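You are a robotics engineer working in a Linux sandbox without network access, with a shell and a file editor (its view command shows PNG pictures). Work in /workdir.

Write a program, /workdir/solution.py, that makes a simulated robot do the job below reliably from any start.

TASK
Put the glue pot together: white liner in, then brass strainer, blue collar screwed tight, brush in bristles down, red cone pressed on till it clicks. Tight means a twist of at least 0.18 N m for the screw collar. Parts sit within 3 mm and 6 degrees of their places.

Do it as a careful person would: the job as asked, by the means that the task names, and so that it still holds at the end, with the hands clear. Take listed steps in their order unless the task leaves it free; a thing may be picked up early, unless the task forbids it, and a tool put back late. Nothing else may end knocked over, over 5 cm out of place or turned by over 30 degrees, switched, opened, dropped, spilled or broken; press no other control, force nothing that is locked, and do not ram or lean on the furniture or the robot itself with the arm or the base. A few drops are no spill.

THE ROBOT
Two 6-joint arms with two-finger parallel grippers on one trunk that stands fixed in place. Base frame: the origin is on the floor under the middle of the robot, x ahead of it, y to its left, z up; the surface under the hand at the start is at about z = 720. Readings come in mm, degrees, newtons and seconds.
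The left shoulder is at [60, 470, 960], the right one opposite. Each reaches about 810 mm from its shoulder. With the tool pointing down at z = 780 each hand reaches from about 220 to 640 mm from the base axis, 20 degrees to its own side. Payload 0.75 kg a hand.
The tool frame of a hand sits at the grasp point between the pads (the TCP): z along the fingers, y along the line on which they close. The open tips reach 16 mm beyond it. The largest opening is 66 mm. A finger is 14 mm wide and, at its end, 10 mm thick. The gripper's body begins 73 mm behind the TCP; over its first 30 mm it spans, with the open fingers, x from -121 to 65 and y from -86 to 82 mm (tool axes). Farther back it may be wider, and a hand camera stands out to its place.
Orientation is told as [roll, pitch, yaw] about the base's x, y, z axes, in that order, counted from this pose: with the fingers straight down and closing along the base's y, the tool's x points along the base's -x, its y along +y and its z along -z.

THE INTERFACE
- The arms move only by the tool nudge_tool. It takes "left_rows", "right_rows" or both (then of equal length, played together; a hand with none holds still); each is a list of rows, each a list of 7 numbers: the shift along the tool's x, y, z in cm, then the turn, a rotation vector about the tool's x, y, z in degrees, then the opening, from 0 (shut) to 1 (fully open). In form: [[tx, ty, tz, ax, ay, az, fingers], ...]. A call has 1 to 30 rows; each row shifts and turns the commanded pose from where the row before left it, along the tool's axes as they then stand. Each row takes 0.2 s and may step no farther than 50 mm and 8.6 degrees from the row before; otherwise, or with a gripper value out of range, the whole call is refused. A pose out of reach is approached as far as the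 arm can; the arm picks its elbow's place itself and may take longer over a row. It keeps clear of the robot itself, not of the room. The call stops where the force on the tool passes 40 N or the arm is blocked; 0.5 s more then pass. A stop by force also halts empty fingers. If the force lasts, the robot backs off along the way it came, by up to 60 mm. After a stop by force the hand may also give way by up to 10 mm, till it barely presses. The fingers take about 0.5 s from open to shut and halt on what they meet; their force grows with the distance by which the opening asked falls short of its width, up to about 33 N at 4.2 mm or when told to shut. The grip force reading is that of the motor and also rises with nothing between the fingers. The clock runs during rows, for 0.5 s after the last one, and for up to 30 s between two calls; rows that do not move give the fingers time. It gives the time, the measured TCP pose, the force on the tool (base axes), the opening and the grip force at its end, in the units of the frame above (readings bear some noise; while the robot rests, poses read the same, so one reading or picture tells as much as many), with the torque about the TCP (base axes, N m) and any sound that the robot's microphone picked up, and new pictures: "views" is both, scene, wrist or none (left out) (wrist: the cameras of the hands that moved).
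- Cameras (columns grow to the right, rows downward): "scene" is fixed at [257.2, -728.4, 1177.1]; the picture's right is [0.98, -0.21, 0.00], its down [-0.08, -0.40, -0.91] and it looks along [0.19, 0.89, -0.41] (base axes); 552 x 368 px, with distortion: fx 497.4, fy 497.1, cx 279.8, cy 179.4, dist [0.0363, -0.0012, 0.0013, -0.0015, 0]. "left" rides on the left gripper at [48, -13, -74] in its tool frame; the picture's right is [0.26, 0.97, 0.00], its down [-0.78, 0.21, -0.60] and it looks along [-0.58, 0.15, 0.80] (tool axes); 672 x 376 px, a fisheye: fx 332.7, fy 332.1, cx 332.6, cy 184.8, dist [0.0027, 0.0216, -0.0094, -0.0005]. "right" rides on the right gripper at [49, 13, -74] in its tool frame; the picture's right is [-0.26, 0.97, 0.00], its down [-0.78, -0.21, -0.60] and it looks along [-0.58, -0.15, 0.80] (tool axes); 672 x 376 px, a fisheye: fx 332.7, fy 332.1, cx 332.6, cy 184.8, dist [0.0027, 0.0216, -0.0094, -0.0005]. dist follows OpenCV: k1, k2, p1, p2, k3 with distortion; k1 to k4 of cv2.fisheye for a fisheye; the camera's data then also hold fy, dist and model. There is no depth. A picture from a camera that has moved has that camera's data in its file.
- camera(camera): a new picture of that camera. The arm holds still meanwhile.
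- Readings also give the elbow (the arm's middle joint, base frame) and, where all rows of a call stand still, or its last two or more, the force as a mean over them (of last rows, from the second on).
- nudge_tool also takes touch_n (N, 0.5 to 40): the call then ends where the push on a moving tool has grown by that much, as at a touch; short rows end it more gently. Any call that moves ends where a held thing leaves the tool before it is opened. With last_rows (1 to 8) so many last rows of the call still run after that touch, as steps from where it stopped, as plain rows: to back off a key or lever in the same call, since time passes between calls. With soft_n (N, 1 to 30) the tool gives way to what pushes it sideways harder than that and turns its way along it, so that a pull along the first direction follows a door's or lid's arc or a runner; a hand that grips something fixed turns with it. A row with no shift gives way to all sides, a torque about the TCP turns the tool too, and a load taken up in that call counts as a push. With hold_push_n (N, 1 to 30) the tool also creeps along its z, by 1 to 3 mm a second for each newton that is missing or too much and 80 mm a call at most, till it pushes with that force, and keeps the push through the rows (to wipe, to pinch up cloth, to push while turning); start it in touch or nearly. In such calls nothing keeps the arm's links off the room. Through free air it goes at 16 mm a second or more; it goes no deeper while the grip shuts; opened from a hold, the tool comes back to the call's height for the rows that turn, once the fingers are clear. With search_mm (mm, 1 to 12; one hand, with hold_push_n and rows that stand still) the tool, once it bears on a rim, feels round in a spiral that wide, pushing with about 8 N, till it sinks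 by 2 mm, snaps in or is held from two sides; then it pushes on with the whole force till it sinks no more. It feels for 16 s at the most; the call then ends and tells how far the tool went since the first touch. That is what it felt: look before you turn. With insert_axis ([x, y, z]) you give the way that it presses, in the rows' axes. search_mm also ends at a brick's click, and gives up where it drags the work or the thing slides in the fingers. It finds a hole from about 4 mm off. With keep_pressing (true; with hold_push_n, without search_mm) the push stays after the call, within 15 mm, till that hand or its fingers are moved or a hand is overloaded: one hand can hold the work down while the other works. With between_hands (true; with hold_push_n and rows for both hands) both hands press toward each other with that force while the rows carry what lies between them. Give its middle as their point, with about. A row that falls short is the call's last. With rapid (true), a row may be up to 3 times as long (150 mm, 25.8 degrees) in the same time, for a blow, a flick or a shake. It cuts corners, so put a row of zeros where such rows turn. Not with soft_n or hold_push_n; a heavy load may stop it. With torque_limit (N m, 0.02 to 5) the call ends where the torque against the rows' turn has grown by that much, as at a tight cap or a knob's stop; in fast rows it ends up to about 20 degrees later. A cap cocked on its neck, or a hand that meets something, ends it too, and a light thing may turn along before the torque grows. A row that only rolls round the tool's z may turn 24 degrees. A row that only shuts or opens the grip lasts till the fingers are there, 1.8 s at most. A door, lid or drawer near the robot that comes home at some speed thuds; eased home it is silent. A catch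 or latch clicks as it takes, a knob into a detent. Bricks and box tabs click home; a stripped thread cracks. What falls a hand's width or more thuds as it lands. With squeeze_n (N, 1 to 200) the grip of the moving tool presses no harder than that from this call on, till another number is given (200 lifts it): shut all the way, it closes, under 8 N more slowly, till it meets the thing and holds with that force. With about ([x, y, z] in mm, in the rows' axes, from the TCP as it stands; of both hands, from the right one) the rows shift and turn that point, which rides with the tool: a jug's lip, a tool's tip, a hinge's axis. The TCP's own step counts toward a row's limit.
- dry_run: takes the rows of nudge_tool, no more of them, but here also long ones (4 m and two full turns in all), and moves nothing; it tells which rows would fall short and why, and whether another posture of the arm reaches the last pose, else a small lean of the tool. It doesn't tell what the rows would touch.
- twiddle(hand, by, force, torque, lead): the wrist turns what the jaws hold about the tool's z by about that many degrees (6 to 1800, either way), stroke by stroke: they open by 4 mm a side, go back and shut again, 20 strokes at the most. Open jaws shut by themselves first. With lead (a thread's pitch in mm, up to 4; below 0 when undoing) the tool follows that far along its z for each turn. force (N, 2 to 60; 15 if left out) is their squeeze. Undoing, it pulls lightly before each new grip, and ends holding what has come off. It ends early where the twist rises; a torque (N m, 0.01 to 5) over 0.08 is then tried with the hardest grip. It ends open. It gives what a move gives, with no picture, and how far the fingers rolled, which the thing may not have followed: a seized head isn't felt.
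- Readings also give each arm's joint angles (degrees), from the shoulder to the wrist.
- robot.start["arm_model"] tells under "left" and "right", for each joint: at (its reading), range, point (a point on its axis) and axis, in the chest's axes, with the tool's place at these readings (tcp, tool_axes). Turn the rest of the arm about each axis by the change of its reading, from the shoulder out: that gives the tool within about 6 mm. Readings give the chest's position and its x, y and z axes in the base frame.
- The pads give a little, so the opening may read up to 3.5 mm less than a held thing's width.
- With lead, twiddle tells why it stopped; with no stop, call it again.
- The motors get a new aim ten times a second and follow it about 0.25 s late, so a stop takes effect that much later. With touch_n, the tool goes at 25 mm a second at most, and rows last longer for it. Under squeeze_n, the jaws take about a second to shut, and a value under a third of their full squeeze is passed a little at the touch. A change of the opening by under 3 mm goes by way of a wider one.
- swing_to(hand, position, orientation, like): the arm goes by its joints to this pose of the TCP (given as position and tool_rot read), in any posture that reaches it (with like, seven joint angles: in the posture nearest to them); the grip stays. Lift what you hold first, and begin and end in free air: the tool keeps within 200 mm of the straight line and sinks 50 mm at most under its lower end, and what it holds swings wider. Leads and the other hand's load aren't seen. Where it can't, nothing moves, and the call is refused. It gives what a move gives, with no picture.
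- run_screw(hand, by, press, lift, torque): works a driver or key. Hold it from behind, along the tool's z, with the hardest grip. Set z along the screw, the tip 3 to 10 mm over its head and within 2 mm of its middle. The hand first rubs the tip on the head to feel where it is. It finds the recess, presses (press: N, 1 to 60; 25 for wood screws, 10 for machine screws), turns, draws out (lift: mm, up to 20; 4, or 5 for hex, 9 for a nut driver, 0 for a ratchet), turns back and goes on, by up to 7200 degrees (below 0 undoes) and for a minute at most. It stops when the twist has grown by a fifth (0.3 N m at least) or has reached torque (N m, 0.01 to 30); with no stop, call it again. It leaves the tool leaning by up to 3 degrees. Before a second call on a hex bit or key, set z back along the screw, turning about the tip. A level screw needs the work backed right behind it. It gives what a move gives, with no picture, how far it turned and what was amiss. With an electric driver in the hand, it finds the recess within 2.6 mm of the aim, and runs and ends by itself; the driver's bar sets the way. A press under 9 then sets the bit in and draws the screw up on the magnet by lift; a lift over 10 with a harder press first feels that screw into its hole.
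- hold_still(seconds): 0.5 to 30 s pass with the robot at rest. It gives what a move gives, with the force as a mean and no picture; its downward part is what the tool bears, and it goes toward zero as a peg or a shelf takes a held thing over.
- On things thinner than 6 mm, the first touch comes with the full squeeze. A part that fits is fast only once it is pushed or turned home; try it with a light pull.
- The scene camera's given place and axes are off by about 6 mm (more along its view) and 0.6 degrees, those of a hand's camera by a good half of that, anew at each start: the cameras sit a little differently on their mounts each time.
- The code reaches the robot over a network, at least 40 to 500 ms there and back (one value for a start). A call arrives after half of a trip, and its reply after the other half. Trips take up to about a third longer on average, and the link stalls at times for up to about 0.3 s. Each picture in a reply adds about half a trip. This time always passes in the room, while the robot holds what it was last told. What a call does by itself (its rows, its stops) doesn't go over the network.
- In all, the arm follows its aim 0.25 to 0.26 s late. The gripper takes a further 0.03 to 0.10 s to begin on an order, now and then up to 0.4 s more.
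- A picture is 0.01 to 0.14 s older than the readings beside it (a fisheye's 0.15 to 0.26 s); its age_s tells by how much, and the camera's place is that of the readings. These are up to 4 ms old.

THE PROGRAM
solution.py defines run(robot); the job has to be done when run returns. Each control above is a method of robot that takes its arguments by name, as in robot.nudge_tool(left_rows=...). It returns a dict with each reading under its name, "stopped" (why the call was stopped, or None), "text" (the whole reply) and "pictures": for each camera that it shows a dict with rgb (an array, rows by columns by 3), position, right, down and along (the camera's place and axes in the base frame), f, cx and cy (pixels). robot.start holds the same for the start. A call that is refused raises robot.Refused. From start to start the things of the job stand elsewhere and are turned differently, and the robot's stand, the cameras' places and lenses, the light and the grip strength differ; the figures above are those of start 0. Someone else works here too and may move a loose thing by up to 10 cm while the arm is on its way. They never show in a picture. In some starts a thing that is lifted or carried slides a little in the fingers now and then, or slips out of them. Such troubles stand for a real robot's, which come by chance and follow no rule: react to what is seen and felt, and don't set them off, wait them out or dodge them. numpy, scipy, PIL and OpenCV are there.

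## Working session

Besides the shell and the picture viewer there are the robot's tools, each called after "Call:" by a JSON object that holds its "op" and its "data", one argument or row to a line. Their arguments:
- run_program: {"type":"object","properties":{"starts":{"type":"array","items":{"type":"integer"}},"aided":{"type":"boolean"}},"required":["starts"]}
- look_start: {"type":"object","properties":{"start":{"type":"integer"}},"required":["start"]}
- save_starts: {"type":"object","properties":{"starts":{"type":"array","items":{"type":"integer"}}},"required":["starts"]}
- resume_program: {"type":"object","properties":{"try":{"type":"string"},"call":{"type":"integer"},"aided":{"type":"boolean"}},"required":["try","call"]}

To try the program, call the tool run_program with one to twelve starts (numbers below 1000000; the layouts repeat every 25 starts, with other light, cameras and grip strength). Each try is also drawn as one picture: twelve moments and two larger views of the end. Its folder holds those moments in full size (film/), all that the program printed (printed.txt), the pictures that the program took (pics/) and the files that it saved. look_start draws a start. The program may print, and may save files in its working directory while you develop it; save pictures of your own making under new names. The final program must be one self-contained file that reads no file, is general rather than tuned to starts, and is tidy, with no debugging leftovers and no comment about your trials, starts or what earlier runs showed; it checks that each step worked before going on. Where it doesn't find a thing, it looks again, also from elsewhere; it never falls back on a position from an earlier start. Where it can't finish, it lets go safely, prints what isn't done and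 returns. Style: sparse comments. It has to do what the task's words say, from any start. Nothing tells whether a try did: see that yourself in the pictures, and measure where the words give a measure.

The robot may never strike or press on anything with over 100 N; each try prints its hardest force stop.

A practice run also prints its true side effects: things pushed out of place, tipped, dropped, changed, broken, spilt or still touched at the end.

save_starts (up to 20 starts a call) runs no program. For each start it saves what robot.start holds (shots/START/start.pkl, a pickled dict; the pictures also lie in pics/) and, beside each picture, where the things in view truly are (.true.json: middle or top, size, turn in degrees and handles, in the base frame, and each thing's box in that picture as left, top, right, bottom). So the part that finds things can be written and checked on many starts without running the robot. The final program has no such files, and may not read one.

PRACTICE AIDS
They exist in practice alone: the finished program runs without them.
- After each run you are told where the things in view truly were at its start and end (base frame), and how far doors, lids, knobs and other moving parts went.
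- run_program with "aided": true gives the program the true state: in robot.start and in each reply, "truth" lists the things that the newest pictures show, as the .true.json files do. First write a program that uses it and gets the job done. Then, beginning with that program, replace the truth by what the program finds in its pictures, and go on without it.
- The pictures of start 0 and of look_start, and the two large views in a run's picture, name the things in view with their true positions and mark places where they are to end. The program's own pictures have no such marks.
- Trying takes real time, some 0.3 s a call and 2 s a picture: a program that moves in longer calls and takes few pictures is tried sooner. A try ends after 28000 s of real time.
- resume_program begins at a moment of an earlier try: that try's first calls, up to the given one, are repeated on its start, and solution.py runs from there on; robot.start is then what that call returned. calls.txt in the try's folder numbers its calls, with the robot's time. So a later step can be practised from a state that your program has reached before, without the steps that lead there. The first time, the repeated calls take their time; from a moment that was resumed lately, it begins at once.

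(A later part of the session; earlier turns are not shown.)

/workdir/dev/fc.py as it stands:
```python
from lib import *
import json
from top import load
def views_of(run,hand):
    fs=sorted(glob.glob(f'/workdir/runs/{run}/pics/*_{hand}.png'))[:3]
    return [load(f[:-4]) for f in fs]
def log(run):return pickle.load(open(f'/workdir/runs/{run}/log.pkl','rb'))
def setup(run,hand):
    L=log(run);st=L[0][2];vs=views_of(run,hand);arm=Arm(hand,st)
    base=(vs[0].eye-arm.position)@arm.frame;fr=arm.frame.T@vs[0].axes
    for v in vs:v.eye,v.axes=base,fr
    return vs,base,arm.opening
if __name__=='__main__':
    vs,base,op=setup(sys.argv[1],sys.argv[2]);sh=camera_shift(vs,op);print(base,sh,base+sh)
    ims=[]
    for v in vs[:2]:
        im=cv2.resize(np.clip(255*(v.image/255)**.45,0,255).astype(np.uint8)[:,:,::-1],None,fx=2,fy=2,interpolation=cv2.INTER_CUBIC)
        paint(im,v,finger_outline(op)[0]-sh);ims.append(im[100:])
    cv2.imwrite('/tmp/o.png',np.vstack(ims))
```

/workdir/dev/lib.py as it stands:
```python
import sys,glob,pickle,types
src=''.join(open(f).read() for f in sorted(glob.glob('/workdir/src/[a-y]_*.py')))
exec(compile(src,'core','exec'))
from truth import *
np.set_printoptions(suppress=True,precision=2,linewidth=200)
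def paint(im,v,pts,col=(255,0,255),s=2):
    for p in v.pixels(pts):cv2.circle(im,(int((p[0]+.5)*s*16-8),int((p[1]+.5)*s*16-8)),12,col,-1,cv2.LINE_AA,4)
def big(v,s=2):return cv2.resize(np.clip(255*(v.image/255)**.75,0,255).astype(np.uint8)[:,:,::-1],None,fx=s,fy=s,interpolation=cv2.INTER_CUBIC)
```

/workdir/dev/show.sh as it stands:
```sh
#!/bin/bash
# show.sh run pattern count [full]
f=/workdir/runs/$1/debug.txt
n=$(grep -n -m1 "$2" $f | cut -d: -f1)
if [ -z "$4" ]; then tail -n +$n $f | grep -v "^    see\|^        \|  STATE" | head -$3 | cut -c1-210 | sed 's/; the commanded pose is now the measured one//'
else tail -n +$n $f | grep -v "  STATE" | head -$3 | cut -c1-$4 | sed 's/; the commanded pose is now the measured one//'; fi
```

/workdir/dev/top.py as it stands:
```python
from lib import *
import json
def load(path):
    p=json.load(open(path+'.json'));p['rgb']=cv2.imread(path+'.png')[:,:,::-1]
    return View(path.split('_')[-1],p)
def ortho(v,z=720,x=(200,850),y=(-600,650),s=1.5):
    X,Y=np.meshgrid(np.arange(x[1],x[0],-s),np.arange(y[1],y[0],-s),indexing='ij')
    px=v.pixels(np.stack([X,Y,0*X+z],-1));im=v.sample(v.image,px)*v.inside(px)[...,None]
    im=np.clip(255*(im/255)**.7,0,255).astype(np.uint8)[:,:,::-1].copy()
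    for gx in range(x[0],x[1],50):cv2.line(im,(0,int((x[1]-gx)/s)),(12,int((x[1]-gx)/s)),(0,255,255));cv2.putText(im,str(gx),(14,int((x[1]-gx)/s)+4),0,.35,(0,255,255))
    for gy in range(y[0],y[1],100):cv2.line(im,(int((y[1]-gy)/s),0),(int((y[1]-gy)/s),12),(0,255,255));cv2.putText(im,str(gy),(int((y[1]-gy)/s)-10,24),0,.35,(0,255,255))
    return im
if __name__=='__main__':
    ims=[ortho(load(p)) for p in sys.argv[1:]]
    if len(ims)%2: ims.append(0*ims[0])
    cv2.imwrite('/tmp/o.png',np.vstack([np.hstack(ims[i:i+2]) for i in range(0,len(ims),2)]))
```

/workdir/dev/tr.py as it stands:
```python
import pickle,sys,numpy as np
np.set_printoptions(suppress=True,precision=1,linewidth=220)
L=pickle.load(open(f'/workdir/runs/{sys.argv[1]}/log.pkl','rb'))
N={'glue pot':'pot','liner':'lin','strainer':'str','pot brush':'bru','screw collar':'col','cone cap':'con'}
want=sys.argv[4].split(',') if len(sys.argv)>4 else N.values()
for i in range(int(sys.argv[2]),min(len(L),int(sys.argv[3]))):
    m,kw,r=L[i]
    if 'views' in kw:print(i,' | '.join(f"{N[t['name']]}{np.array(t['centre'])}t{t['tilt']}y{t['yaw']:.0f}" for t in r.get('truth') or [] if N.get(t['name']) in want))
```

```bash
cd /workdir && python dev/tr.py 023_start6 64 140 pot,col | cut -c1-150; dev/show.sh 023_start6 "STEP insert collar" 110
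```

```text
64 pot[403.  88. 759.]t0y-106 | col[445. -53. 740.]t0y86
67 pot[403.  88. 759.]t0y-106 | col[444. -55. 764.]t0y86
69 pot[403.  88. 759.]t0y-106 | col[405.  76. 854.]t3y125
71 pot[403.  88. 759.]t0y-106 | col[402.  88. 830.]t3y125
74 pot[403.  88. 759.]t0y-106 | col[405.  83. 839.]t2y126
78 pot[403.  88. 759.]t0y-106 | col[405.  86. 818.]t5y128
81 pot[403.  88. 759.]t0y-106 | col[403.  88. 816.]t0y138
86 pot[403.  88. 759.]t0y-106 | col[403.  88. 816.]t0y138
87 pot[403.  88. 759.]t0y-106 | col[403.  88. 816.]t0y138
89 pot[403.  88. 759.]t0y-106 | col[403.  88. 816.]t0y138
110 pot[410. 101. 759.]t0y-93 | col[410. 101. 814.]t0y-157
116 pot[410. 101. 759.]t0y-93 | col[410. 101. 814.]t0y-157
122 pot[411. 105. 759.]t0y-92 | col[411. 105. 813.]t0y-85
129 pot[411. 105. 759.]t0y-92 | col[411. 105. 813.]t0y-85
136 pot[411. 105. 759.]t0y-92 | col[411. 105. 811.]t0y-25
STEP insert collar right
#68 t253.9 nudge r n24  p[404.7  84.7 871.6] F[1.9 2.2 2.6] Tz0.03 op58.0/23.4 
#70 t261.5 nudge r n10  p[401.8  96.6 847.4] F[2.2 2.8 2.6] Tz0.03 op58.0/24.0 
    miss [0.9 0.5 0.1]
    miss [ 6.6 10.4  1.6]
#72 t269.2 nudge r n9  p[404.9  89.3 857.8] F[1.6 2.6 2.3] Tz0.01 op58.0/23.6 
    miss [2.1 0.4 0.2]
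#73 t272.1 nudge r n10  p[404.7  91.7 857.5] F[1.9 3.4 2.4] Tz0.03 op57.8/23.5 
    miss [1.3 0.1 0.5]
    miss [1.3 0.8 1. ]
    seating collar [32.4  1.2  1. ]
#75 t280.4 nudge r n16 hold_p=5 p[405.5  94.2 852.9] F[0.2 0.2 7.1] Tz-0.04 op57.8/23.2 
    seating collar [28.1  3.8  1.8]
#76 t284.1 nudge r n15 hold_p=6 p[405.4  94.2 852.8] F[0.8 0.8 7.6] Tz0.01 op57.8/23.4 
    seating collar [28.   3.7  1.8]
#77 t290.3 nudge r n15 hold_p=7 search=4 p[404.1  94.7 834.3] F[0.6 3.1 0.8] Tz0.01 op57.7/23.4 ['the right tool went since the first touch: [-0.9, 0.6, -18.6]', 'stopped in row 15 (right hand): it sank and bea
    seating collar [9.4 3.2 2.2]
    seating collar [10.2  2.3  2.8]
#79 t295.5 nudge r n2  p[403.8  94.3 834.1] F[-1.6 -3.3 -0.5] Tz-0.03 op66.1/0.1 
#80 t297.8 nudge r n7  p[404.8  97.2 884. ] F[-0.3 -0.5 -4.1] Tz0.03 op66.1/0.0 
    seating collar [5.7 1.  1. ]
STEP stroke left
    seating collar [5.7 1.  1. ]
#82 t307.1 nudge r n30  p[ 365.1 -373.9  981.9] F[6.6 1.1 0.7] Tz-0.11 op66.1/0.0 
#83 t314.1 nudge l n30  p[419.2 206.1 921.4] F[-7.4  4.7 -0.2] Tz0.01 op66.1/0.1 
#84 t318.5 nudge l n18  p[398.2 104.2 839.9] F[ 1.3 -1.4  3.9] Tz-0.05 op66.1/0.1 
#85 t321.2 nudge l n9  p[400.5 105.4 835. ] F[ 2.  -0.7  3.2] Tz-0.06 op66.1/0.0 
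    miss [0.2 0.4 0.5]
    miss [3.5 1.3 0.3]
#88 t331.5 nudge l n10  p[403.5 103.1 835.2] F[-0.2  0.   3.4] Tz0.0 op66.1/0.0 
    miss [1.  0.5 0.3]
    miss [0.6 0.4 0.3]
#90 t336.8 nudge l n7  p[403.6 105.1 808.3] F[ 1.7 -1.4  2.2] Tz-0.03 op66.1/0.0 
#91 t338.7 nudge l n2  p[401.  103.8 807.4] F[-1.6 -0.8  7.3] Tz-0.07 op57.2/23.8 
#92 t347.1 nudge l n30 hold_p=8 torque=0.2 p[399.  104.  802.9] F[ 2.3 -2.1  3.6] Tz-0.02 op56.5/21.9 ['stopped in row 29 (left hand): the torque grew by the amount asked; the commanded pose is now the measured
#93 t348.3 nudge l n2 hold_p=8 p[399.2 104.  802.9] F[-2.3  1.3 11.6] Tz0.14 op56.4/21.6 
#94 t349.5 nudge l n2 hold_p=8 p[399.2 104.1 802.8] F[-2.   2.6 12.5] Tz0.18 op56.4/21.9 
#95 t350.7 nudge l n2 hold_p=8 p[399.2 104.3 802.8] F[-6.5  6.5 10.2] Tz0.17 op56.4/21.9 
#96 t351.9 nudge l n2 hold_p=8 p[399.2 104.5 802.8] F[-7.7  7.6 11.4] Tz0.15 op56.4/22.0 
#97 t353.1 nudge l n2 hold_p=8 p[399.  104.7 802.8] F[-4.7  5.5 11.5] Tz0.16 op56.4/22.5 
#98 t354.3 nudge l n2 hold_p=8 p[399.  105.  802.8] F[-6.7  7.2  9.9] Tz0.16 op56.4/22.0 
#99 t355.5 nudge l n2 hold_p=8 p[399.  105.2 802.8] F[-5.6  6.6 11.7] Tz0.19 op56.4/22.3 
#100 t356.7 nudge l n2 hold_p=8 p[399.1 105.4 802.8] F[-6.2  7.3 11.1] Tz0.16 op56.4/22.3 
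#101 t357.9 nudge l n2 hold_p=8 p[399.  105.5 802.8] F[-9.6 10.2  9.4] Tz0.19 op56.4/22.0 
#102 t359.1 nudge l n2 hold_p=8 p[399.1 105.6 802.8] F[-6.8  9.4 10.3] Tz0.2 op56.4/22.0 
#103 t360.3 nudge l n2 hold_p=8 p[399.1 105.8 802.8] F[-10.6  12.   11.3] Tz0.16 op56.4/21.8 
#104 t361.5 nudge l n2 hold_p=8 p[399.1 106.1 802.9] F[-2.9  3.7 16.7] Tz0.15 op56.4/22.1 
#105 t362.6 nudge l n2 hold_p=8 p[399.1 106.3 802.9] F[-3.6  4.1 15. ] Tz0.21 op56.4/21.8 
#106 t363.9 nudge l n2 hold_p=8 p[399.1 106.5 802.9] F[-3.3  3.4 12.8] Tz0.18 op56.4/22.2 
#107 t365.1 nudge l n2 hold_p=8 p[399.  106.8 802.7] F[-4.8  6.2  9.9] Tz0.17 op56.4/22.5 
#108 t366.3 nudge l n2  p[399.9 104.  802.7] F[-4.   3.6  0.5] Tz-0.01 op65.9/0.0 
#109 t369.2 nudge l n10  p[399.9 102.5 861. ] F[-0.3 -0.6 -4.6] Tz0.03 op65.9/0.0 
    seating collar [7.6 4.2 1.3]
STEP stroke left
    seating collar [7.6 4.2 1.3]
#111 t379.2 nudge l n30  p[406.8 109.7 879.1] F[ 2.  -2.2 -2.7] Tz-0.02 op65.9/0.0 
#112 t386.0 nudge l n30  p[414.6 116.4 879.8] F[ 2.9 -1.8 -2.6] Tz-0.04 op65.9/0.1 
#113 t387.8 nudge l n5  p[416.2 116.6 861.3] F[ 1.2 -1.   2.8] Tz-0.02 op65.9/0.1 
#114 t390.4 nudge l n9  p[414.8 115.  845.6] F[ 1.4 -0.8  3. ] Tz-0.02 op65.9/0.1 
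    miss [1.2 0.4 0.3]
#115 t393.1 nudge l n9  p[415.6 116.8 844.3] F[1.7 0.  2.4] Tz-0.06 op65.9/0.0 
    miss [0.8 0.9 0.1]
    miss [0.8 1.3 0.1]
#117 t397.9 nudge l n7  p[413.3 110.9 824.9] F[ 2.3 -1.   2.3] Tz-0.01 op65.9/0.1 
#118 t399.3 nudge l n2  p[409.4 111.2 817. ] F[ 0.4 -2.8 10.2] Tz0.0 op57.7/24.1 
#119 t408.8 nudge l n30 hold_p=8 torque=0.2 p[408.1 110.3 811.4] F[-8.4  3.1 13.2] Tz0.09 op58.1/24.2 
#120 t410.2 nudge l n2  p[412.  113.2 806.3] F[ 0.5 -1.9  3. ] Tz-0.03 op66.3/0.0 
#121 t413.1 nudge l n10  p[410.9 115.5 859.5] F[ 0.1  0.2 -5.4] Tz0.02 op66.3/0.1 
    seating collar [4.3 1.5 0.9]
STEP stroke left
    seating collar [4.3 1.5 0.9]
#123 t422.6 nudge l n30  p[411.9 113.  880.9] F[-1.4  1.1  0.7] Tz-0.03 op66.3/0.0 
#124 t429.4 nudge l n30  p[412.9 111.7 880.8] F[-2.5  3.3 -0.7] Tz0.02 op66.3/0.0 
#125 t431.4 nudge l n5  p[411.5 112.5 863.2] F[ 0.7 -1.4  3.8] Tz-0.02 op66.3/0.1 
#126 t434.0 nudge l n9  p[414.  111.  841.6] F[ 0.7 -0.4  3.4] Tz0.03 op66.3/0.0 
    miss [1.4 3.2 0.2]
#127 t436.7 nudge l n9  p[415.7 113.2 844.6] F[ 1.5 -0.6  2.2] Tz-0.02 op66.3/0.1 
    miss [2.8 0.1 0.2]
#128 t439.3 nudge l n9  p[412.2 112.4 845.5] F[ 1.2 -1.   3. ] Tz0.01 op66.3/0.2 
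    miss [0.8 0.9 0.6]
    miss [1.5 0.7 0.3]
#130 t443.9 nudge l n7  p[411.4 112.6 814.9] F[-2.8  4.4  1.5] Tz0.0 op66.3/0.1 
#131 t445.8 nudge l n2  p[411.7 112.4 814.8] F[-5.7  4.5  4.8] Tz0.01 op58.0/24.1 
#132 t451.8 nudge l n26 hold_p=8 torque=0.2 p[411.1 108.2 810.9] F[-0.8 -3.1 16.7] Tz0.09 op58.5/24.0 
#133 t455.0 nudge l n12 hold_p=8 torque=0.2 p[410.3 110.2 810.5] F[-8.   4.7 11.2] Tz0.11 op58.5/23.8 
#134 t456.4 nudge l n2  p[411.7 111.4 806.3] F[-1.7  1.9  2.4] Tz0.04 op66.2/0.0 
#135 t459.4 nudge l n10  p[409.8 112.7 866.2] F[ 0.9 -0.3 -4.8] Tz0.0 op66.2/0.0 
    seating collar [2.1 1.1 0.5]
STEP stroke left
    seating collar [2.1 1.1 0.5]
#137 t468.6 nudge l n30  p[412.4 111.  878.5] F[-3.4  3.2  0.4] Tz-0.06 op66.2/0.1 
#138 t475.4 nudge l n30  p[415.8 108.5 878.5] F[-1.9  3.6  1.3] Tz-0.01 op66.2/0.1 
#139 t477.0 nudge l n4  p[414.3 109.5 858.7] F[ 1.3 -1.5  2.5] Tz-0.04 op66.2/0.0 
#140 t479.6 nudge l n9  p[413.2 109.6 844.2] F[ 2.2 -1.   2.6] Tz-0.01 op66.2/0.0 
    miss [1.6 1.1 0.2]
#141 t482.2 nudge l n9  p[411.8 113.3 841.5] F[ 1.9 -1.7  3.4] Tz-0.06 op66.2/0.0 
    miss [2.4 1.6 0.2]
#142 t484.9 nudge l n9  p[413.2 110.2 843.9] F[ 1.9 -1.1  3.9] Tz-0.01 op66.2/0.1 
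    miss [1.1 0.8 0.3]
    miss [0.9 0.3 0.4]
#144 t489.3 nudge l n7  p[413.9 113.9 814.7] F[-1.8  0.9  2.3] Tz-0.01 op66.2/0.0 
#145 t491.2 nudge l n2  p[411.8 112.4 814.3] F[-3.4  3.2  5.6] Tz-0.01 op58.3/24.0 
#146 t498.1 nudge l n30 hold_p=8 torque=0.2 p[415.9 109.9 812.7] F[ 1.8 -2.6 14.4] Tz0.06 op58.6/23.6 
#147 t502.8 nudge l n30 hold_p=8 torque=0.2 p[413.7 107.3 811.6] F[ 0.9 -0.2  3.2] Tz-0.3 op58.2/23.3 ['stopped in row 19 (left hand): the torque grew by the amount asked; the commanded pose is now the measured
#148 t504.0 nudge l n2 hold_p=8 p[413.9 107.3 811.6] F[ 2.   0.8 11.6] Tz-0.01 op58.2/23.7 
#149 t505.2 nudge l n2 hold_p=8 p[413.9 107.3 811.6] F[ 0.6  1.6 10.9] Tz0.17 op58.2/24.0 
#150 t506.5 nudge l n2 hold_p=8 p[413.9 107.3 811.6] F[-1.   0.3 11.7] Tz0.39 op58.2/23.2 
#151 t507.7 nudge l n2 hold_p=8 p[413.9 107.2 811.5] F[-0.5  0.6 12.1] Tz0.37 op58.2/23.8 
#152 t508.9 nudge l n2 hold_p=8 p[413.9 107.2 811.5] F[-0.9  0.8 12.2] Tz0.45 op58.2/23.5 
#153 t511.5 nudge l n2  p[413.8 107.3 811.5] F[ 1.2 -1.3  0.2] Tz-0.02 op65.7/0.1 
```

```bash
cd /workdir && dev/show.sh 023_start6 "^#82 " 22 330; echo ...; dev/show.sh 023_start6 "^#109 " 30 330
```

```text
#82 t307.1 nudge r n30  p[ 365.1 -373.9  981.9] F[6.6 1.1 0.7] Tz-0.11 op66.1/0.0 
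#83 t314.1 nudge l n30  p[419.2 206.1 921.4] F[-7.4  4.7 -0.2] Tz0.01 op66.1/0.1 
#84 t318.5 nudge l n18  p[398.2 104.2 839.9] F[ 1.3 -1.4  3.9] Tz-0.05 op66.1/0.1 
#85 t321.2 nudge l n9  p[400.5 105.4 835. ] F[ 2.  -0.7  3.2] Tz-0.06 op66.1/0.0 
    miss [0.2 0.4 0.5]
    see #86 r:col(78,0.81,1.2) r:bru(66,0.81,3.2) r:con(58,1.00,2.6) r:hol(76,0.76,2.0)
        pot?[402.6  90.1 722.8][ 0.5 -2.5] T[ 0.1 -0.4 -2.3]t0y-106 | col*[403.4  87.4 797.6][-0.1 -1.7] at[ 0.2  0.5 74.8] T[-0.4  1.2 -1.3]t0y138
    see #87 r:pot(138,0.72,3.5) r:col(99,0.83,1.1) r:bru(66,0.78,2.5) r:con(58,1.00,2.8) r:hol(76,0.77,2.0) s:pot(136,0.85,2.5) s:str(30,0.58,0.4) s:col(100,0.85,1.9) s:bru(74,0.92,2.7) s:con(54,1.00,4.1) s:hol(56,0.86,3.1)
        pot*[403.8  91.2 722.2][ 0.5 -2.3] T[-1.1 -1.7 -1.6]t0y-106 | col*[404.5  88.9 797.3][-0.1 -1.5] at[ 0.1  0.7 75.1] T[-1.5 -0.4 -1.1]t0y138
    miss [3.5 1.3 0.3]
#88 t331.5 nudge l n10  p[403.5 103.1 835.2] F[-0.2  0.   3.4] Tz0.0 op66.1/0.0 
    miss [1.  0.5 0.3]
    see #89 r:pot(136,0.74,2.3) r:col(95,0.84,1.6) r:bru(64,0.79,2.3) r:con(58,1.00,3.3) r:hol(76,0.76,1.8)
        pot*[404.1  90.8 722. ][ 0.5 -2.2] T[-1.4 -1.3 -1.5]t0y-106 | col*[404.8  88.7 797.2][-0.1 -1.4] at[ 0.1  0.7 75.3] T[-1.7 -0.2 -1. ]t0y138
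    miss [0.6 0.4 0.3]
#90 t336.8 nudge l n7  p[403.6 105.1 808.3] F[ 1.7 -1.4  2.2] Tz-0.03 op66.1/0.0 
#91 t338.7 nudge l n2  p[401.  103.8 807.4] F[-1.6 -0.8  7.3] Tz-0.07 op57.2/23.8 
#92 t347.1 nudge l n30 hold_p=8 torque=0.2 p[399.  104.  802.9] F[ 2.3 -2.1  3.6] Tz-0.02 op56.5/21.9 ['stopped in row 29 (left hand): the torque grew by the amount asked']
#93 t348.3 nudge l n2 hold_p=8 p[399.2 104.  802.9] F[-2.3  1.3 11.6] Tz0.14 op56.4/21.6 
#94 t349.5 nudge l n2 hold_p=8 p[399.2 104.1 802.8] F[-2.   2.6 12.5] Tz0.18 op56.4/21.9 
#95 t350.7 nudge l n2 hold_p=8 p[399.2 104.3 802.8] F[-6.5  6.5 10.2] Tz0.17 op56.4/21.9 
#96 t351.9 nudge l n2 hold_p=8 p[399.2 104.5 802.8] F[-7.7  7.6 11.4] Tz0.15 op56.4/22.0 
...
#109 t369.2 nudge l n10  p[399.9 102.5 861. ] F[-0.3 -0.6 -4.6] Tz0.03 op65.9/0.0 
    see #110 l:con(54,1.00,2.6) r:str(26,0.69,2.4) r:col(82,0.76,5.1) r:bru(63,0.82,2.3) r:con(58,1.00,2.2) r:hol(76,0.76,1.4) STRAY7.4 r:pot(114,0.73,1.0)
        pot*[414.8 102.  718.8][-0.1 -0. ] T[-4.8 -1.   1.7]t0y-93 | col*[418.8 102.3 795.9][0.2 1.2] at[ 4.   0.3 77.1] T[-8.8 -1.7 -1.7]t0y-157
    seating collar [7.6 4.2 1.3]
STEP stroke left
    seating collar [7.6 4.2 1.3]
#111 t379.2 nudge l n30  p[406.8 109.7 879.1] F[ 2.  -2.2 -2.7] Tz-0.02 op65.9/0.0 
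#112 t386.0 nudge l n30  p[414.6 116.4 879.8] F[ 2.9 -1.8 -2.6] Tz-0.04 op65.9/0.1 
#113 t387.8 nudge l n5  p[416.2 116.6 861.3] F[ 1.2 -1.   2.8] Tz-0.02 op65.9/0.1 
#114 t390.4 nudge l n9  p[414.8 115.  845.6] F[ 1.4 -0.8  3. ] Tz-0.02 op65.9/0.1 
    miss [1.2 0.4 0.3]
#115 t393.1 nudge l n9  p[415.6 116.8 844.3] F[1.7 0.  2.4] Tz-0.06 op65.9/0.0 
    miss [0.8 0.9 0.1]
    see #116 r:pot(139,0.78,0.9) r:col(95,0.79,5.7) r:bru(63,0.81,2.2) r:con(58,1.00,2.5) r:hol(76,0.74,1.2)
        pot*[414.4 102.1 718.8][-0.1 -0. ] T[-4.4 -1.1  1.7]t0y-93 | col*[414.6 101.1 793.3][-0.3 -1.1] at[ 0.3 -1.  74.5] T[-4.5  0.3  0.9]t0y-157
    miss [0.8 1.3 0.1]
#117 t397.9 nudge l n7  p[413.3 110.9 824.9] F[ 2.3 -1.   2.3] Tz-0.01 op65.9/0.1 
#118 t399.3 nudge l n2  p[409.4 111.2 817. ] F[ 0.4 -2.8 10.2] Tz0.0 op57.7/24.1 
#119 t408.8 nudge l n30 hold_p=8 torque=0.2 p[408.1 110.3 811.4] F[-8.4  3.1 13.2] Tz0.09 op58.1/24.2 
#120 t410.2 nudge l n2  p[412.  113.2 806.3] F[ 0.5 -1.9  3. ] Tz-0.03 op66.3/0.0 
#121 t413.1 nudge l n10  p[410.9 115.5 859.5] F[ 0.1  0.2 -5.4] Tz0.02 op66.3/0.1 
    see #122 l:pot(101,0.96,3.9) l:str(59,0.57,5.6) l:col(411,0.82,0.6) l:con(45,1.00,2.1) r:col(92,0.86,2.2) r:bru(63,0.81,1.7) r:con(58,1.00,2.3) r:hol(76,0.77,1.1) STRAY4.0 r:pot(123,0.78,4.0)
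        pot*[416.6  99.9 718.6][-0.1 -0. ] T[-5.5  5.1  1.9]t0y-92 | col*[416.6  98.7 792.5][-0.3 -0.9] at[ 0.2 -1.2 73.8] T[-5.5  6.6  0.7]t0y-85
    seating collar [4.3 1.5 0.9]
STEP stroke left
    seating collar [4.3 1.5 0.9]
#123 t422.6 nudge l n30  p[411.9 113.  880.9] F[-1.4  1.1  0.7] Tz-0.03 op66.3/0.0 
#124 t429.4 nudge l n30  p[412.9 111.7 880.8] F[-2.5  3.3 -0.7] Tz0.02 op66.3/0.0 
#125 t431.4 nudge l n5  p[411.5 112.5 863.2] F[ 0.7 -1.4  3.8] Tz-0.02 op66.3/0.1 
#126 t434.0 nudge l n9  p[414.  111.  841.6] F[ 0.7 -0.4  3.4] Tz0.03 op66.3/0.0 
```

```bash
cd /workdir && ls runs/023_start6/pics | head -20; ls runs/023_start6/pics | wc -l; ls runs/023_start6/film; sed -n 80,120p runs/023_start6/calls.txt | cut -c1-160
```

```text
000_left.json
000_left.png
000_right.json
000_right.png
000_scene.json
000_scene.png
003_left.json
003_left.png
005_left.json
005_left.png
009_left.json
009_left.png
012_right.json
012_right.png
014_right.json
014_right.png
018_right.json
018_right.png
021_left.json
021_left.png
214
00_0s.png
01_38s.png
02_78s.png
03_113s.png
04_143s.png
05_196s.png
06_236s.png
07_307s.png
08_386s.png
09_480s.png
10_594s.png
11_703s.png
80 297.8 s nudge_tool
81 298.8 s nudge_tool
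82 307.1 s nudge_tool
83 314.1 s nudge_tool
84 318.5 s nudge_tool
85 321.2 s nudge_tool
86 322.1 s nudge_tool
87 326.3 s nudge_tool
88 331.5 s nudge_tool
89 332.5 s nudge_tool
90 336.8 s nudge_tool
91 338.7 s nudge_tool
92 347.1 s nudge_tool
93 348.3 s nudge_tool
94 349.5 s nudge_tool
95 350.7 s nudge_tool
96 351.9 s nudge_tool
97 353.1 s nudge_tool
98 354.3 s nudge_tool
99 355.5 s nudge_tool
100 356.7 s nudge_tool
101 357.9 s nudge_tool
102 359.1 s nudge_tool
103 360.3 s nudge_tool
104 361.5 s nudge_tool
105 362.6 s nudge_tool
106 363.9 s nudge_tool
107 365.1 s nudge_tool
108 366.3 s nudge_tool
109 369.2 s nudge_tool
110 370.3 s nudge_tool
111 379.2 s nudge_tool
112 386.0 s nudge_tool
113 387.8 s nudge_tool
114 390.4 s nudge_tool
115 393.1 s nudge_tool
116 394.1 s nudge_tool
117 397.9 s nudge_tool
118 399.3 s nudge_tool
119 408.8 s nudge_tool
120 410.2 s nudge_tool
```

```bash
cd /workdir && dev/show.sh 023_start6 "STEP insert collar" 34 360
```

```text
STEP insert collar right
#68 t253.9 nudge r n24  p[404.7  84.7 871.6] F[1.9 2.2 2.6] Tz0.03 op58.0/23.4 
    see #69 r:pot(41,0.60,2.8) UNSETTLE STRAY0.5 r:hol(167,0.89,0.5) STRAY0.8 r:bru(147,0.89,0.8) l:col(116,0.77,1.3) l:str(69,0.86,4.6) UNSETTLE STRAY1.6 l:bru(63,0.92,1.6) STRAY3.1 l:pot(157,0.82,3.1)
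        pot*[402.3  94.7 723.5][ 0.7 -3.2] T[ 0.2 -4.5 -2.9]t0y-106 | str*[402.9  92.  758.3][-0.3 -1.2] at[ 0.1 -0.7 34.9] T[  0.2  -3.2 -12. ]t0y-115 | col*[406.2  76.4 850.2][ 1.2 -3.3] in[12.8 -1.7 21. ][-24.3   0.4 -51.9] pot[  3.8 -18.3 126.7] T[ -1.6   0.7 -15.9]t3y125
#70 t261.5 nudge r n10  p[401.8  96.6 847.4] F[2.2 2.8 2.6] Tz0.03 op58.0/24.0 
    miss [0.9 0.5 0.1]
    see #71 r:bru(155,0.91,0.3) r:hol(191,0.90,1.1) l:col(119,0.86,8.0) l:pot(192,0.84,1.7) l:bru(63,0.87,1.5) l:hol(90,0.85,2.0)
        pot*[403.4  91.7 723.4][ 0.8 -3.1] T[-0.9 -1.7 -2.8]t0y-106 | str?[404.   89.2 757.7][-0.2 -1.3] at[ 0.2 -0.7 34.5] T[ -0.9  -0.4 -11.4]t0y-115 | col*[401.9  92.4 815.5][ 2.1 -3.8] in[17.1  0.8 30.6][-24.5  -1.1 -51.8] pot[-1.5  0.7 92.1] T[-0.6 -3.1 -5.2]t3y125
    miss [ 6.6 10.4  1.6]
#72 t269.2 nudge r n9  p[404.9  89.3 857.8] F[1.6 2.6 2.3] Tz0.01 op58.0/23.6 
    miss [2.1 0.4 0.2]
#73 t272.1 nudge r n10  p[404.7  91.7 857.5] F[1.9 3.4 2.4] Tz0.03 op57.8/23.5 
    miss [1.3 0.1 0.5]
    see #74 r:pot(54,0.64,3.6) r:bru(155,0.89,1.6) r:hol(194,0.82,1.5) l:col(117,0.82,1.1) l:pot(195,0.81,1.1) l:lin(53,0.71,1.5) l:bru(63,0.89,1.2) l:hol(90,0.82,2.0)
        pot*[403.3  91.9 723.2][ 0.6 -2.7] T[-0.7 -2.1 -2.7]t0y-106 | str?[403.8  89.6 757.8][-0.2 -1.2] at[ 0.2 -0.7 34.6] T[ -0.7  -0.9 -11.5]t0y-116 | col*[405.4  88.  825. ][ 0.8 -3.7] in[15.9  0.8 32.1][-24.2  -0.8 -51.9] pot[  2.2  -3.9 101.8] T[-0.7 -3.7 -5.8]t2y126
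    miss [1.3 0.8 1. ]
    seating collar [32.4  1.2  1. ]
#75 t280.4 nudge r n16 hold_p=5 p[405.5  94.2 852.9] F[0.2 0.2 7.1] Tz-0.04 op57.8/23.2 
    seating collar [28.1  3.8  1.8]
#76 t284.1 nudge r n15 hold_p=6 p[405.4  94.2 852.8] F[0.8 0.8 7.6] Tz0.01 op57.8/23.4 
    seating collar [28.   3.7  1.8]
#77 t290.3 nudge r n15 hold_p=7 search=4 p[404.1  94.7 834.3] F[0.6 3.1 0.8] Tz0.01 op57.7/23.4 ['the right tool went since the first touch: [-0.9, 0.6, -18.6]', 'stopped in row 15 (right hand): it sank and bears again, or is held from two sides']
    seating collar [9.4 3.2 2.2]
    see #78 r:col(539,0.68,5.2) r:bru(159,0.93,0.7) r:hol(178,0.92,0.9) l:col(114,0.81,4.1) l:pot(177,0.81,1.7) l:bru(63,0.88,1.5) l:hol(90,0.83,1.7)
        pot*[400.7  90.7 723.1][ 0.6 -2.6] T[ 1.9 -0.9 -2.6]t0y-106 | str?[401.3  88.4 757.7][-0.2 -1.2] at[ 0.2 -0.7 34.6] T[  1.8  -0.7 -11.3]t0y-114 | col*[402.4  90.2 802.9][ 1.3 -5.3] in[16.   1.  31.2][-24.2  -1.8 -51.9] pot[ 1.6 -0.5 79.8] T[ 2.2 -2.3 -4.6]t5y128
    seating collar [10.2  2.3  2.8]
#79 t295.5 nudge r n2  p[403.8  94.3 834.1] F[-1.6 -3.3 -0.5] Tz-0.03 op66.1/0.1 
#80 t297.8 nudge r n7  p[404.8  97.2 884. ] F[-0.3 -0.5 -4.1] Tz0.03 op66.1/0.0 
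    see #81 l:pot(170,0.81,1.7) l:col(130,0.90,1.5) l:bru(63,0.88,1.7) l:hol(90,0.83,2.1) r:col(262,0.70,3.7) r:bru(142,0.88,1.5) r:hol(183,0.91,1.4)
        pot*[400.6  90.6 722.9][ 0.5 -2.5] T[ 2.1 -0.9 -2.4]t0y-106 | col*[401.2  88.  798. ][-0.1 -1.7] at[-0.   0.7 75.2] T[ 1.8  0.6 -1.8]t0y138
    seating collar [5.7 1.  1. ]
STEP stroke left
    seating collar [5.7 1.  1. ]
#82 t307.1 nudge r n30  p[ 365.1 -373.9  981.9] F[6.6 1.1 0.7] Tz-0.11 op66.1/0.0 
```

```bash
cd /workdir && ls runs/023_start6/pics | grep -v json | sed -n 30,60p | tr '\n' ' '; cat dev/rg.py | head -40; cat dev/replay.py
```

```text
055_left.png 057_left.png 061_left.png 064_left.png 064_right.png 069_left.png 069_right.png 071_left.png 071_right.png 075_left.png 075_right.png 079_right.png 083_right.png 085_right.png 088_right.png 091_left.png 091_right.png 093_left.png 093_right.png 097_left.png 097_right.png 102_left.png 102_right.png 105_left.png 105_right.png 111_left.png 111_right.png 112_left.png 112_right.png 112_scene.png 114_left.png from replay import *
import time,copy as cp
def load(path):
    class U(pickle.Unpickler):
        def persistent_load(s,k):return None if k=='ROBOT' else globals()[k]
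    return U(open(path,'rb')).load()
if __name__=='__main__':
  rng=np.random.default_rng(0)
  for run in sys.argv[1:]:
    R=Replay(run)
    for f in sorted(glob.glob(f'/workdir/runs/{run}/state*.pkl')):
        j=load(f);w=j.world;n=int(f.split('state')[1][:-4])
        for h in HANDS:
            for name in w.carried_by(h):
                r=R.get(n)
                if h not in r['pictures']:continue
                v=View(h,r['pictures'][h]);out=[];t=time.time()
                for k in range(6):
                    w2=cp.deepcopy(w);nd=w2.nodes[name];sw=rng.uniform(-35,35);T=rot([0,sw,0]);d=rng.uniform(-12,12,3)*[1,0,1]
                    nd.base,nd.frame=T@nd.base+d,T@nd.frame
                    ok=w2.notice(v,name,False,False)
                    out.append(f"{'ok' if ok else 'NO'} {np.linalg.norm(nd.base-w.nodes[name].base):.1f}/{angle(nd.frame[:,2],w.nodes[name].frame[:,2]):.1f}")
                print(run,n,name,' | '.join(out),round((time.time()-t)/6,1),flush=True)
from fc import *
class Replay:
    """feeds the logged replies back"""
    Refused=RuntimeError
    def __init__(s,run):
        s.L=log(run);s.n=0;fs={c:iter(sorted(glob.glob(f'/workdir/runs/{run}/pics/*_{c}.png'))) for c in('left','right','scene')}
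        s.files=[{c:next(fs[c]) for c in l[2]['pictures']} for l in s.L];s.start=s.get(0)
    def get(s,n):
        r=dict(s.L[n][2]);r['pictures']={c:dict(p,rgb=cv2.imread(s.files[n][c])[:,:,::-1]) for c,p in r['pictures'].items()};return r
def survey_world(run,upto=12):
    R=Replay(run);rig=Rig(R);w=rig.world;st=[View(c,R.start['pictures'][c]) for c in('scene','right','left')];w.absorb(st);kept=[st[0]]
    for n in range(1,upto+1):
        r=R.get(n);rig.read(r);vs=[View(c,p) for c,p in r['pictures'].items()]
        if vs:w.absorb(vs,SHAPES);kept+=vs
    st[0].eye,st[0].axes,_=w.pose('scene camera')
    return rig,kept
```

```bash
cd /workdir && dev/show.sh 023_start6 "STEP insert strainer" 60 330
```

```text
STEP insert strainer left
#46 t184.3 nudge l n25  p[405.7  92.1 909.7] F[ 1.4 -1.1  2.3] Tz0.01 op48.5/24.6 
    see #47 l:str(351,0.93,0.3) l:pot(201,0.75,2.4) l:lin(112,0.77,1.8) l:bru(81,0.91,2.1) r:str(72,0.74,1.2) r:pot(158,0.81,0.9) r:lin(68,0.82,0.6) r:col(118,0.84,0.7) r:bru(66,0.86,2.6) r:con(59,0.99,2.9) r:hol(76,0.82,1.0)
        pot*[408.2  86.  719.2][-0.1 -0. ] T[-5.1  2.   1.3]t0y-106 | lin*[408.6  86.  736. ][-0.2  0.1] at[ 0.5  0.  16.8] T[-4.5  2.   0.8]t0y-124 | str*[407.6  86.8 839.7][-0.6  0.2] in[ 2.3 -0.1 69.4][ -0.    0.1 -57.3] pot[ -0.6   0.8 120.5] T[-4.2  2.1  1.6]t0y-115
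#48 t190.1 nudge l n9  p[408.1  90.2 885.1] F[1.8 0.  2. ] Tz-0.02 op48.5/23.8 
    miss [1.5 2.  0.3]
#49 t192.7 nudge l n9  p[406.   92.5 882.5] F[ 1.7 -1.5  2.7] Tz0.04 op48.5/24.3 
    miss [1.6 0.6 0.1]
#50 t195.6 nudge l n10  p[407.3  90.5 882.5] F[ 1.2 -1.2  2.7] Tz-0.06 op48.5/23.6 
    miss [1.2 0.6 0.2]
    see #51 l:str(350,0.91,1.3) l:pot(212,0.75,2.9) l:lin(124,0.65,3.1) l:col(53,0.89,1.2) l:bru(103,0.87,1.2) r:str(69,0.71,2.0) r:pot(159,0.79,0.8) r:lin(53,0.78,0.9) r:col(118,0.85,0.7) r:bru(66,0.86,2.8) r:con(59,0.99,2.9) r:hol(76,0.81,1.4)
        pot*[408.1  85.9 719.3][-0.1 -0.1] T[-5.1  2.2  1.2]t0y-106 | lin*[408.5  85.9 736. ][-0.2  0.2] at[ 0.4  0.1 16.7] T[-4.3  2.   0.8]t0y-124 | str*[408.7  85.2 812.7][-0.3  0.3] in[ 2.4  0.  69.4][  0.   -0.1 -57.3] pot[ 0.6 -0.7 93.4] T[-4.5  1.6  0.6]t0y-115
    miss [0.9 0.8 0.4]
    seating strainer [67.2  0.7  0.4]
#52 t204.7 nudge l n28 hold_p=5 p[406.3  91.1 822.2] F[ 0.7 -0.1  8. ] Tz0.02 op48.5/23.8 
    seating strainer [7.1 0.3 0.6]
    see #53 l:str(286,0.93,0.5) l:pot(306,0.78,1.9) l:lin(102,0.79,2.5) l:col(90,0.82,1.3) l:bru(121,0.91,2.7) r:str(42,0.72,1.0) r:pot(159,0.79,0.9) r:lin(36,0.71,1.7) r:col(118,0.85,0.6) r:bru(66,0.87,2.0) r:con(59,1.00,2.5) r:hol(76,0.81,1.4)
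        pot*[408.2  85.9 719.4][-0.1 -0.1] T[-5.1  2.2  1.1]t0y-106 | lin*[408.4  86.  736.1][-0.2 -0. ] at[ 0.2  0.2 16.7] T[-5.3  2.   1.7]t0y-124 | str*[408.   84.8 752.7][-0.4  0.5] in[ 2.4  0.  69.3][ -0.   -0.  -57.3] pot[-0.2 -1.1 33.3] T[-4.7  1.9  1.6]t0y-115
    seating strainer [7.1 0.7 0.7]
#54 t208.4 nudge l n2  p[403.7  90.9 821. ] F[-4.7  4.   1.1] Tz0.01 op66.1/0.1 
#55 t210.7 nudge l n7  p[404.2  91.9 853.3] F[ 0.7 -1.1 -4.1] Tz-0.03 op66.1/0.0 
    see #56 l:pot(272,0.76,1.6) l:lin(92,0.72,2.9) l:str(223,0.95,0.5) l:col(171,0.78,1.5) l:bru(131,0.88,2.1) l:con(49,0.98,1.3) l:hol(61,0.97,1.3) r:pot(159,0.79,1.1) r:lin(33,0.95,1.9) r:str(64,0.80,1.4) r:col(118,0.85,0.7) r:bru(66,0.89,2.0) r:con(59,1.00,2.4) r:hol(76,0.80,1.0)
        pot*[408.2  85.8 719.4][-0.1 -0.1] T[-5.1  2.2  1.1]t0y-106 | str*[408.1  85.5 745.3][-0.2  0.2] at[-0.  -0.3 25.9] T[-5.   2.3  1. ]t0y-115
    seating strainer [-0.3  0.   0.3]
PLAN collar right tilt 25 cost 36 heading 20
STEP pick collar right
#57 t222.1 nudge l n24  p[351.  387.  990.4] F[ 6.9 -1.5  0.9] Tz0.0 op66.1/0.0 
#58 t227.6 nudge r n23  p[411.7 -49.8 801.9] F[-4.3 -6.   1.6] Tz-0.11 op65.8/0.1 
    see #59 r:pot(210,0.64,3.9) r:col(400,0.80,2.4) r:bru(154,0.81,3.7) r:con(107,0.99,1.6) r:hol(33,0.58,1.2)
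        pot*[408.1  85.8 719.1][-0.1 -0. ] T[-5.1  2.2  1.4]t0y-106 | str?[408.   85.6 744.9][-0.2  0.2] at[-0.1 -0.3 25.9] T[-4.9  2.3  1.4]t0y-115 | col*[448.  -55.3 718.7][-0.2 -0. ] T[-3.   2.3  1.5]t0y86
#60 t233.2 nudge r n11  p[442.5 -47.8 781.1] F[-1.9 -3.4  2.9] Tz-0.11 op65.8/0.0 
    miss [2.6 2.5 0.7]
#61 t235.8 nudge r n9  p[442.3 -44.4 785.5] F[1.4 1.6 2.6] Tz-0.1 op65.8/0.1 
    miss [0.8 1.8 0.4]
    see #62 r:pot(172,0.79,1.8) r:col(460,0.78,1.0) r:bru(171,0.83,2.6) r:con(154,0.97,1.2)
        pot*[408.   85.7 719.2][-0.1 -0. ] T[-4.9  2.3  1.3]t0y-106 | str?[407.9  85.4 745.1][-0.2  0.2] at[-0.  -0.3 25.8] T[-4.8  2.5  1.2]t0y-115 | col*[447.9 -55.4 718.8][-0.2 -0. ] T[-2.9  2.4  1.4]t0y86
    miss [1.3 1.8 0.3]
#63 t240.2 nudge r n9  p[443.4 -44.  743.3] F[-4.7 -6.6  4.4] Tz-0.11 op65.8/0.0 
    see #64 r:col(625,0.83,1.4) r:bru(116,0.74,1.6) r:con(75,0.97,1.9) STRAY12.6 r:pot(112,0.75,12.4)
        pot*[407.8  86.3 724. ][ 1.3 -4.6] T[-5.6  4.9 -3.4]t0y-106 | str?[408.3  83.9 749.7][ 1.3 -4.4] at[-0.  -0.3 25.8] T[-6.   6.7 -3.3]t0y-115 | col*[447.9 -55.4 718.9][-0.2 -0. ] T[-2.8  2.4  1.3]t0y86
    miss [2.5 0.1 0.4]
    miss [2.5 0.1 0.4]
#65 t243.3 nudge r n2  p[444.  -43.9 743.1] F[-4.8 -8.2  2.9] Tz0.02 op58.6/23.8 
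#66 t245.3 nudge r n6  p[443.2 -44.9 766.6] F[ 5.8  8.6 -5.7] Tz0.12 op58.6/24.1 
    see #67 r:col(613,0.81,0.8) r:pot(184,0.68,4.2) r:bru(143,0.81,2.4) r:con(120,0.94,2.0)
        pot*[407.   84.7 723.9][ 1.  -3.7] T[-4.7  5.7 -3.3]t0y-106 | str?[407.5  82.8 749.7][ 1.  -3.4] at[-0.  -0.3 25.8] T[-5.1  7.2 -3.3]t0y-115 | col*[446.8 -57.3 742.4][0.  0.5] in[12.9 -1.7 20.9][-24.4   0.4 -51.9] T[-2.8  2.1  1.8]t0y86
STEP insert collar right
#68 t253.9 nudge r n24  p[404.7  84.7 871.6] F[1.9 2.2 2.6] Tz0.03 op58.0/23.4 
    see #69 r:pot(41,0.60,2.8) UNSETTLE STRAY0.5 r:hol(167,0.89,0.5) STRAY0.8 r:bru(147,0.89,0.8) l:col(116,0.77,1.3) l:str(69,0.86,4.6) UNSETTLE STRAY1.6 l:bru(63,0.92,1.6) STRAY3.1 l:pot(157,0.82,3.1)
        pot*[402.3  94.7 723.5][ 0.7 -3.2] T[ 0.2 -4.5 -2.9]t0y-106 | str*[402.9  92.  758.3][-0.3 -1.2] at[ 0.1 -0.7 34.9] T[  0.2  -3.2 -12. ]t0y-115 | col*[406.2  76.4 850.2][ 1.2 -3.3] in[12.8 -1.7 21. ][-24.3   0.4 -51.9] pot[  3.8 -18.3 126.7] T[ -1.6   0.7 -15.9]t3y125
#70 t261.5 nudge r n10  p[401.8  96.6 847.4] F[2.2 2.8 2.6] Tz0.03 op58.0/24.0 
    miss [0.9 0.5 0.1]
    see #71 r:bru(155,0.91,0.3) r:hol(191,0.90,1.1) l:col(119,0.86,8.0) l:pot(192,0.84,1.7) l:bru(63,0.87,1.5) l:hol(90,0.85,2.0)
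        pot*[403.4  91.7 723.4][ 0.8 -3.1] T[-0.9 -1.7 -2.8]t0y-106 | str?[404.   89.2 757.7][-0.2 -1.3] at[ 0.2 -0.7 34.5] T[ -0.9  -0.4 -11.4]t0y-115 | col*[401.9  92.4 815.5][ 2.1 -3.8] in[17.1  0.8 30.6][-24.5  -1.1 -51.8] pot[-1.5  0.7 92.1] T[-0.6 -3.1 -5.2]t3y125
    miss [ 6.6 10.4  1.6]
#72 t269.2 nudge r n9  p[404.9  89.3 857.8] F[1.6 2.6 2.3] Tz0.01 op58.0/23.6 
    miss [2.1 0.4 0.2]
#73 t272.1 nudge r n10  p[404.7  91.7 857.5] F[1.9 3.4 2.4] Tz0.03 op57.8/23.5 
    miss [1.3 0.1 0.5]
    see #74 r:pot(54,0.64,3.6) r:bru(155,0.89,1.6) r:hol(194,0.82,1.5) l:col(117,0.82,1.1) l:pot(195,0.81,1.1) l:lin(53,0.71,1.5) l:bru(63,0.89,1.2) l:hol(90,0.82,2.0)
```

```bash
cd /workdir/dev && cat fc.py | head -40; ls; ls ../runs/023_start6/state*.pkl | tr '\n' ' '
```

```text
from lib import *
import json
from top import load
def views_of(run,hand):
    fs=sorted(glob.glob(f'/workdir/runs/{run}/pics/*_{hand}.png'))[:3]
    return [load(f[:-4]) for f in fs]
def log(run):return pickle.load(open(f'/workdir/runs/{run}/log.pkl','rb'))
def setup(run,hand):
    L=log(run);st=L[0][2];vs=views_of(run,hand);arm=Arm(hand,st)
    base=(vs[0].eye-arm.position)@arm.frame;fr=arm.frame.T@vs[0].axes
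    for v in vs:v.eye,v.axes=base,fr
    return vs,base,arm.opening
if __name__=='__main__':
    vs,base,op=setup(sys.argv[1],sys.argv[2]);sh=camera_shift(vs,op);print(base,sh,base+sh)
    ims=[]
    for v in vs[:2]:
        im=cv2.resize(np.clip(255*(v.image/255)**.45,0,255).astype(np.uint8)[:,:,::-1],None,fx=2,fy=2,interpolation=cv2.INTER_CUBIC)
        paint(im,v,finger_outline(op)[0]-sh);ims.append(im[100:])
    cv2.imwrite('/tmp/o.png',np.vstack(ims))
a.png
arm0.py
b.png
base.py
cal0.py
cal1.py
cal2.py
ch.py
ed.py
fc.py
fc2.py
fc3.py
fing0.py
fing1.py
fing2.py
fingD.npy
fingM.npy
fingM2.npy
h1.py
h2.py
h3.py
h4.py
h5.py
h6.py
h7.py
h8.py
kin.py
lag.py
lib.py
m_left_0.png
m_left_1.png
m_left_2.png
m_right_0.png
m_right_1.png
m_right_2.png
m_scene_0.png
m_scene_1.png
m_scene_2.png
mont.py
p0.py
p8.py
p9.py
poses0.pkl
poses1.pkl
replay.py
rg.py
rows.pkl
show.sh
sv.py
sv2.py
t1.py
top.py
tr.py
truth.py
vis0.py
w0.py
z_dev.py
z_ramp.py
z_x1.py
z_x2.py
../runs/023_start6/state109.pkl ../runs/023_start6/state121.pkl ../runs/023_start6/state135.pkl ../runs/023_start6/state154.pkl ../runs/023_start6/state155.pkl ../runs/023_start6/state165.pkl ../runs/023_start6/state179.pkl ../runs/023_start6/state180.pkl ../runs/023_start6/state192.pkl ../runs/023_start6/state207.pkl ../runs/023_start6/state21.pkl ../runs/023_start6/state215.pkl ../runs/023_start6/state216.pkl ../runs/023_start6/state31.pkl ../runs/023_start6/state32.pkl ../runs/023_start6/state45.pkl ../runs/023_start6/state55.pkl ../runs/023_start6/state56.pkl ../runs/023_start6/state67.pkl ../runs/023_start6/state80.pkl 
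```

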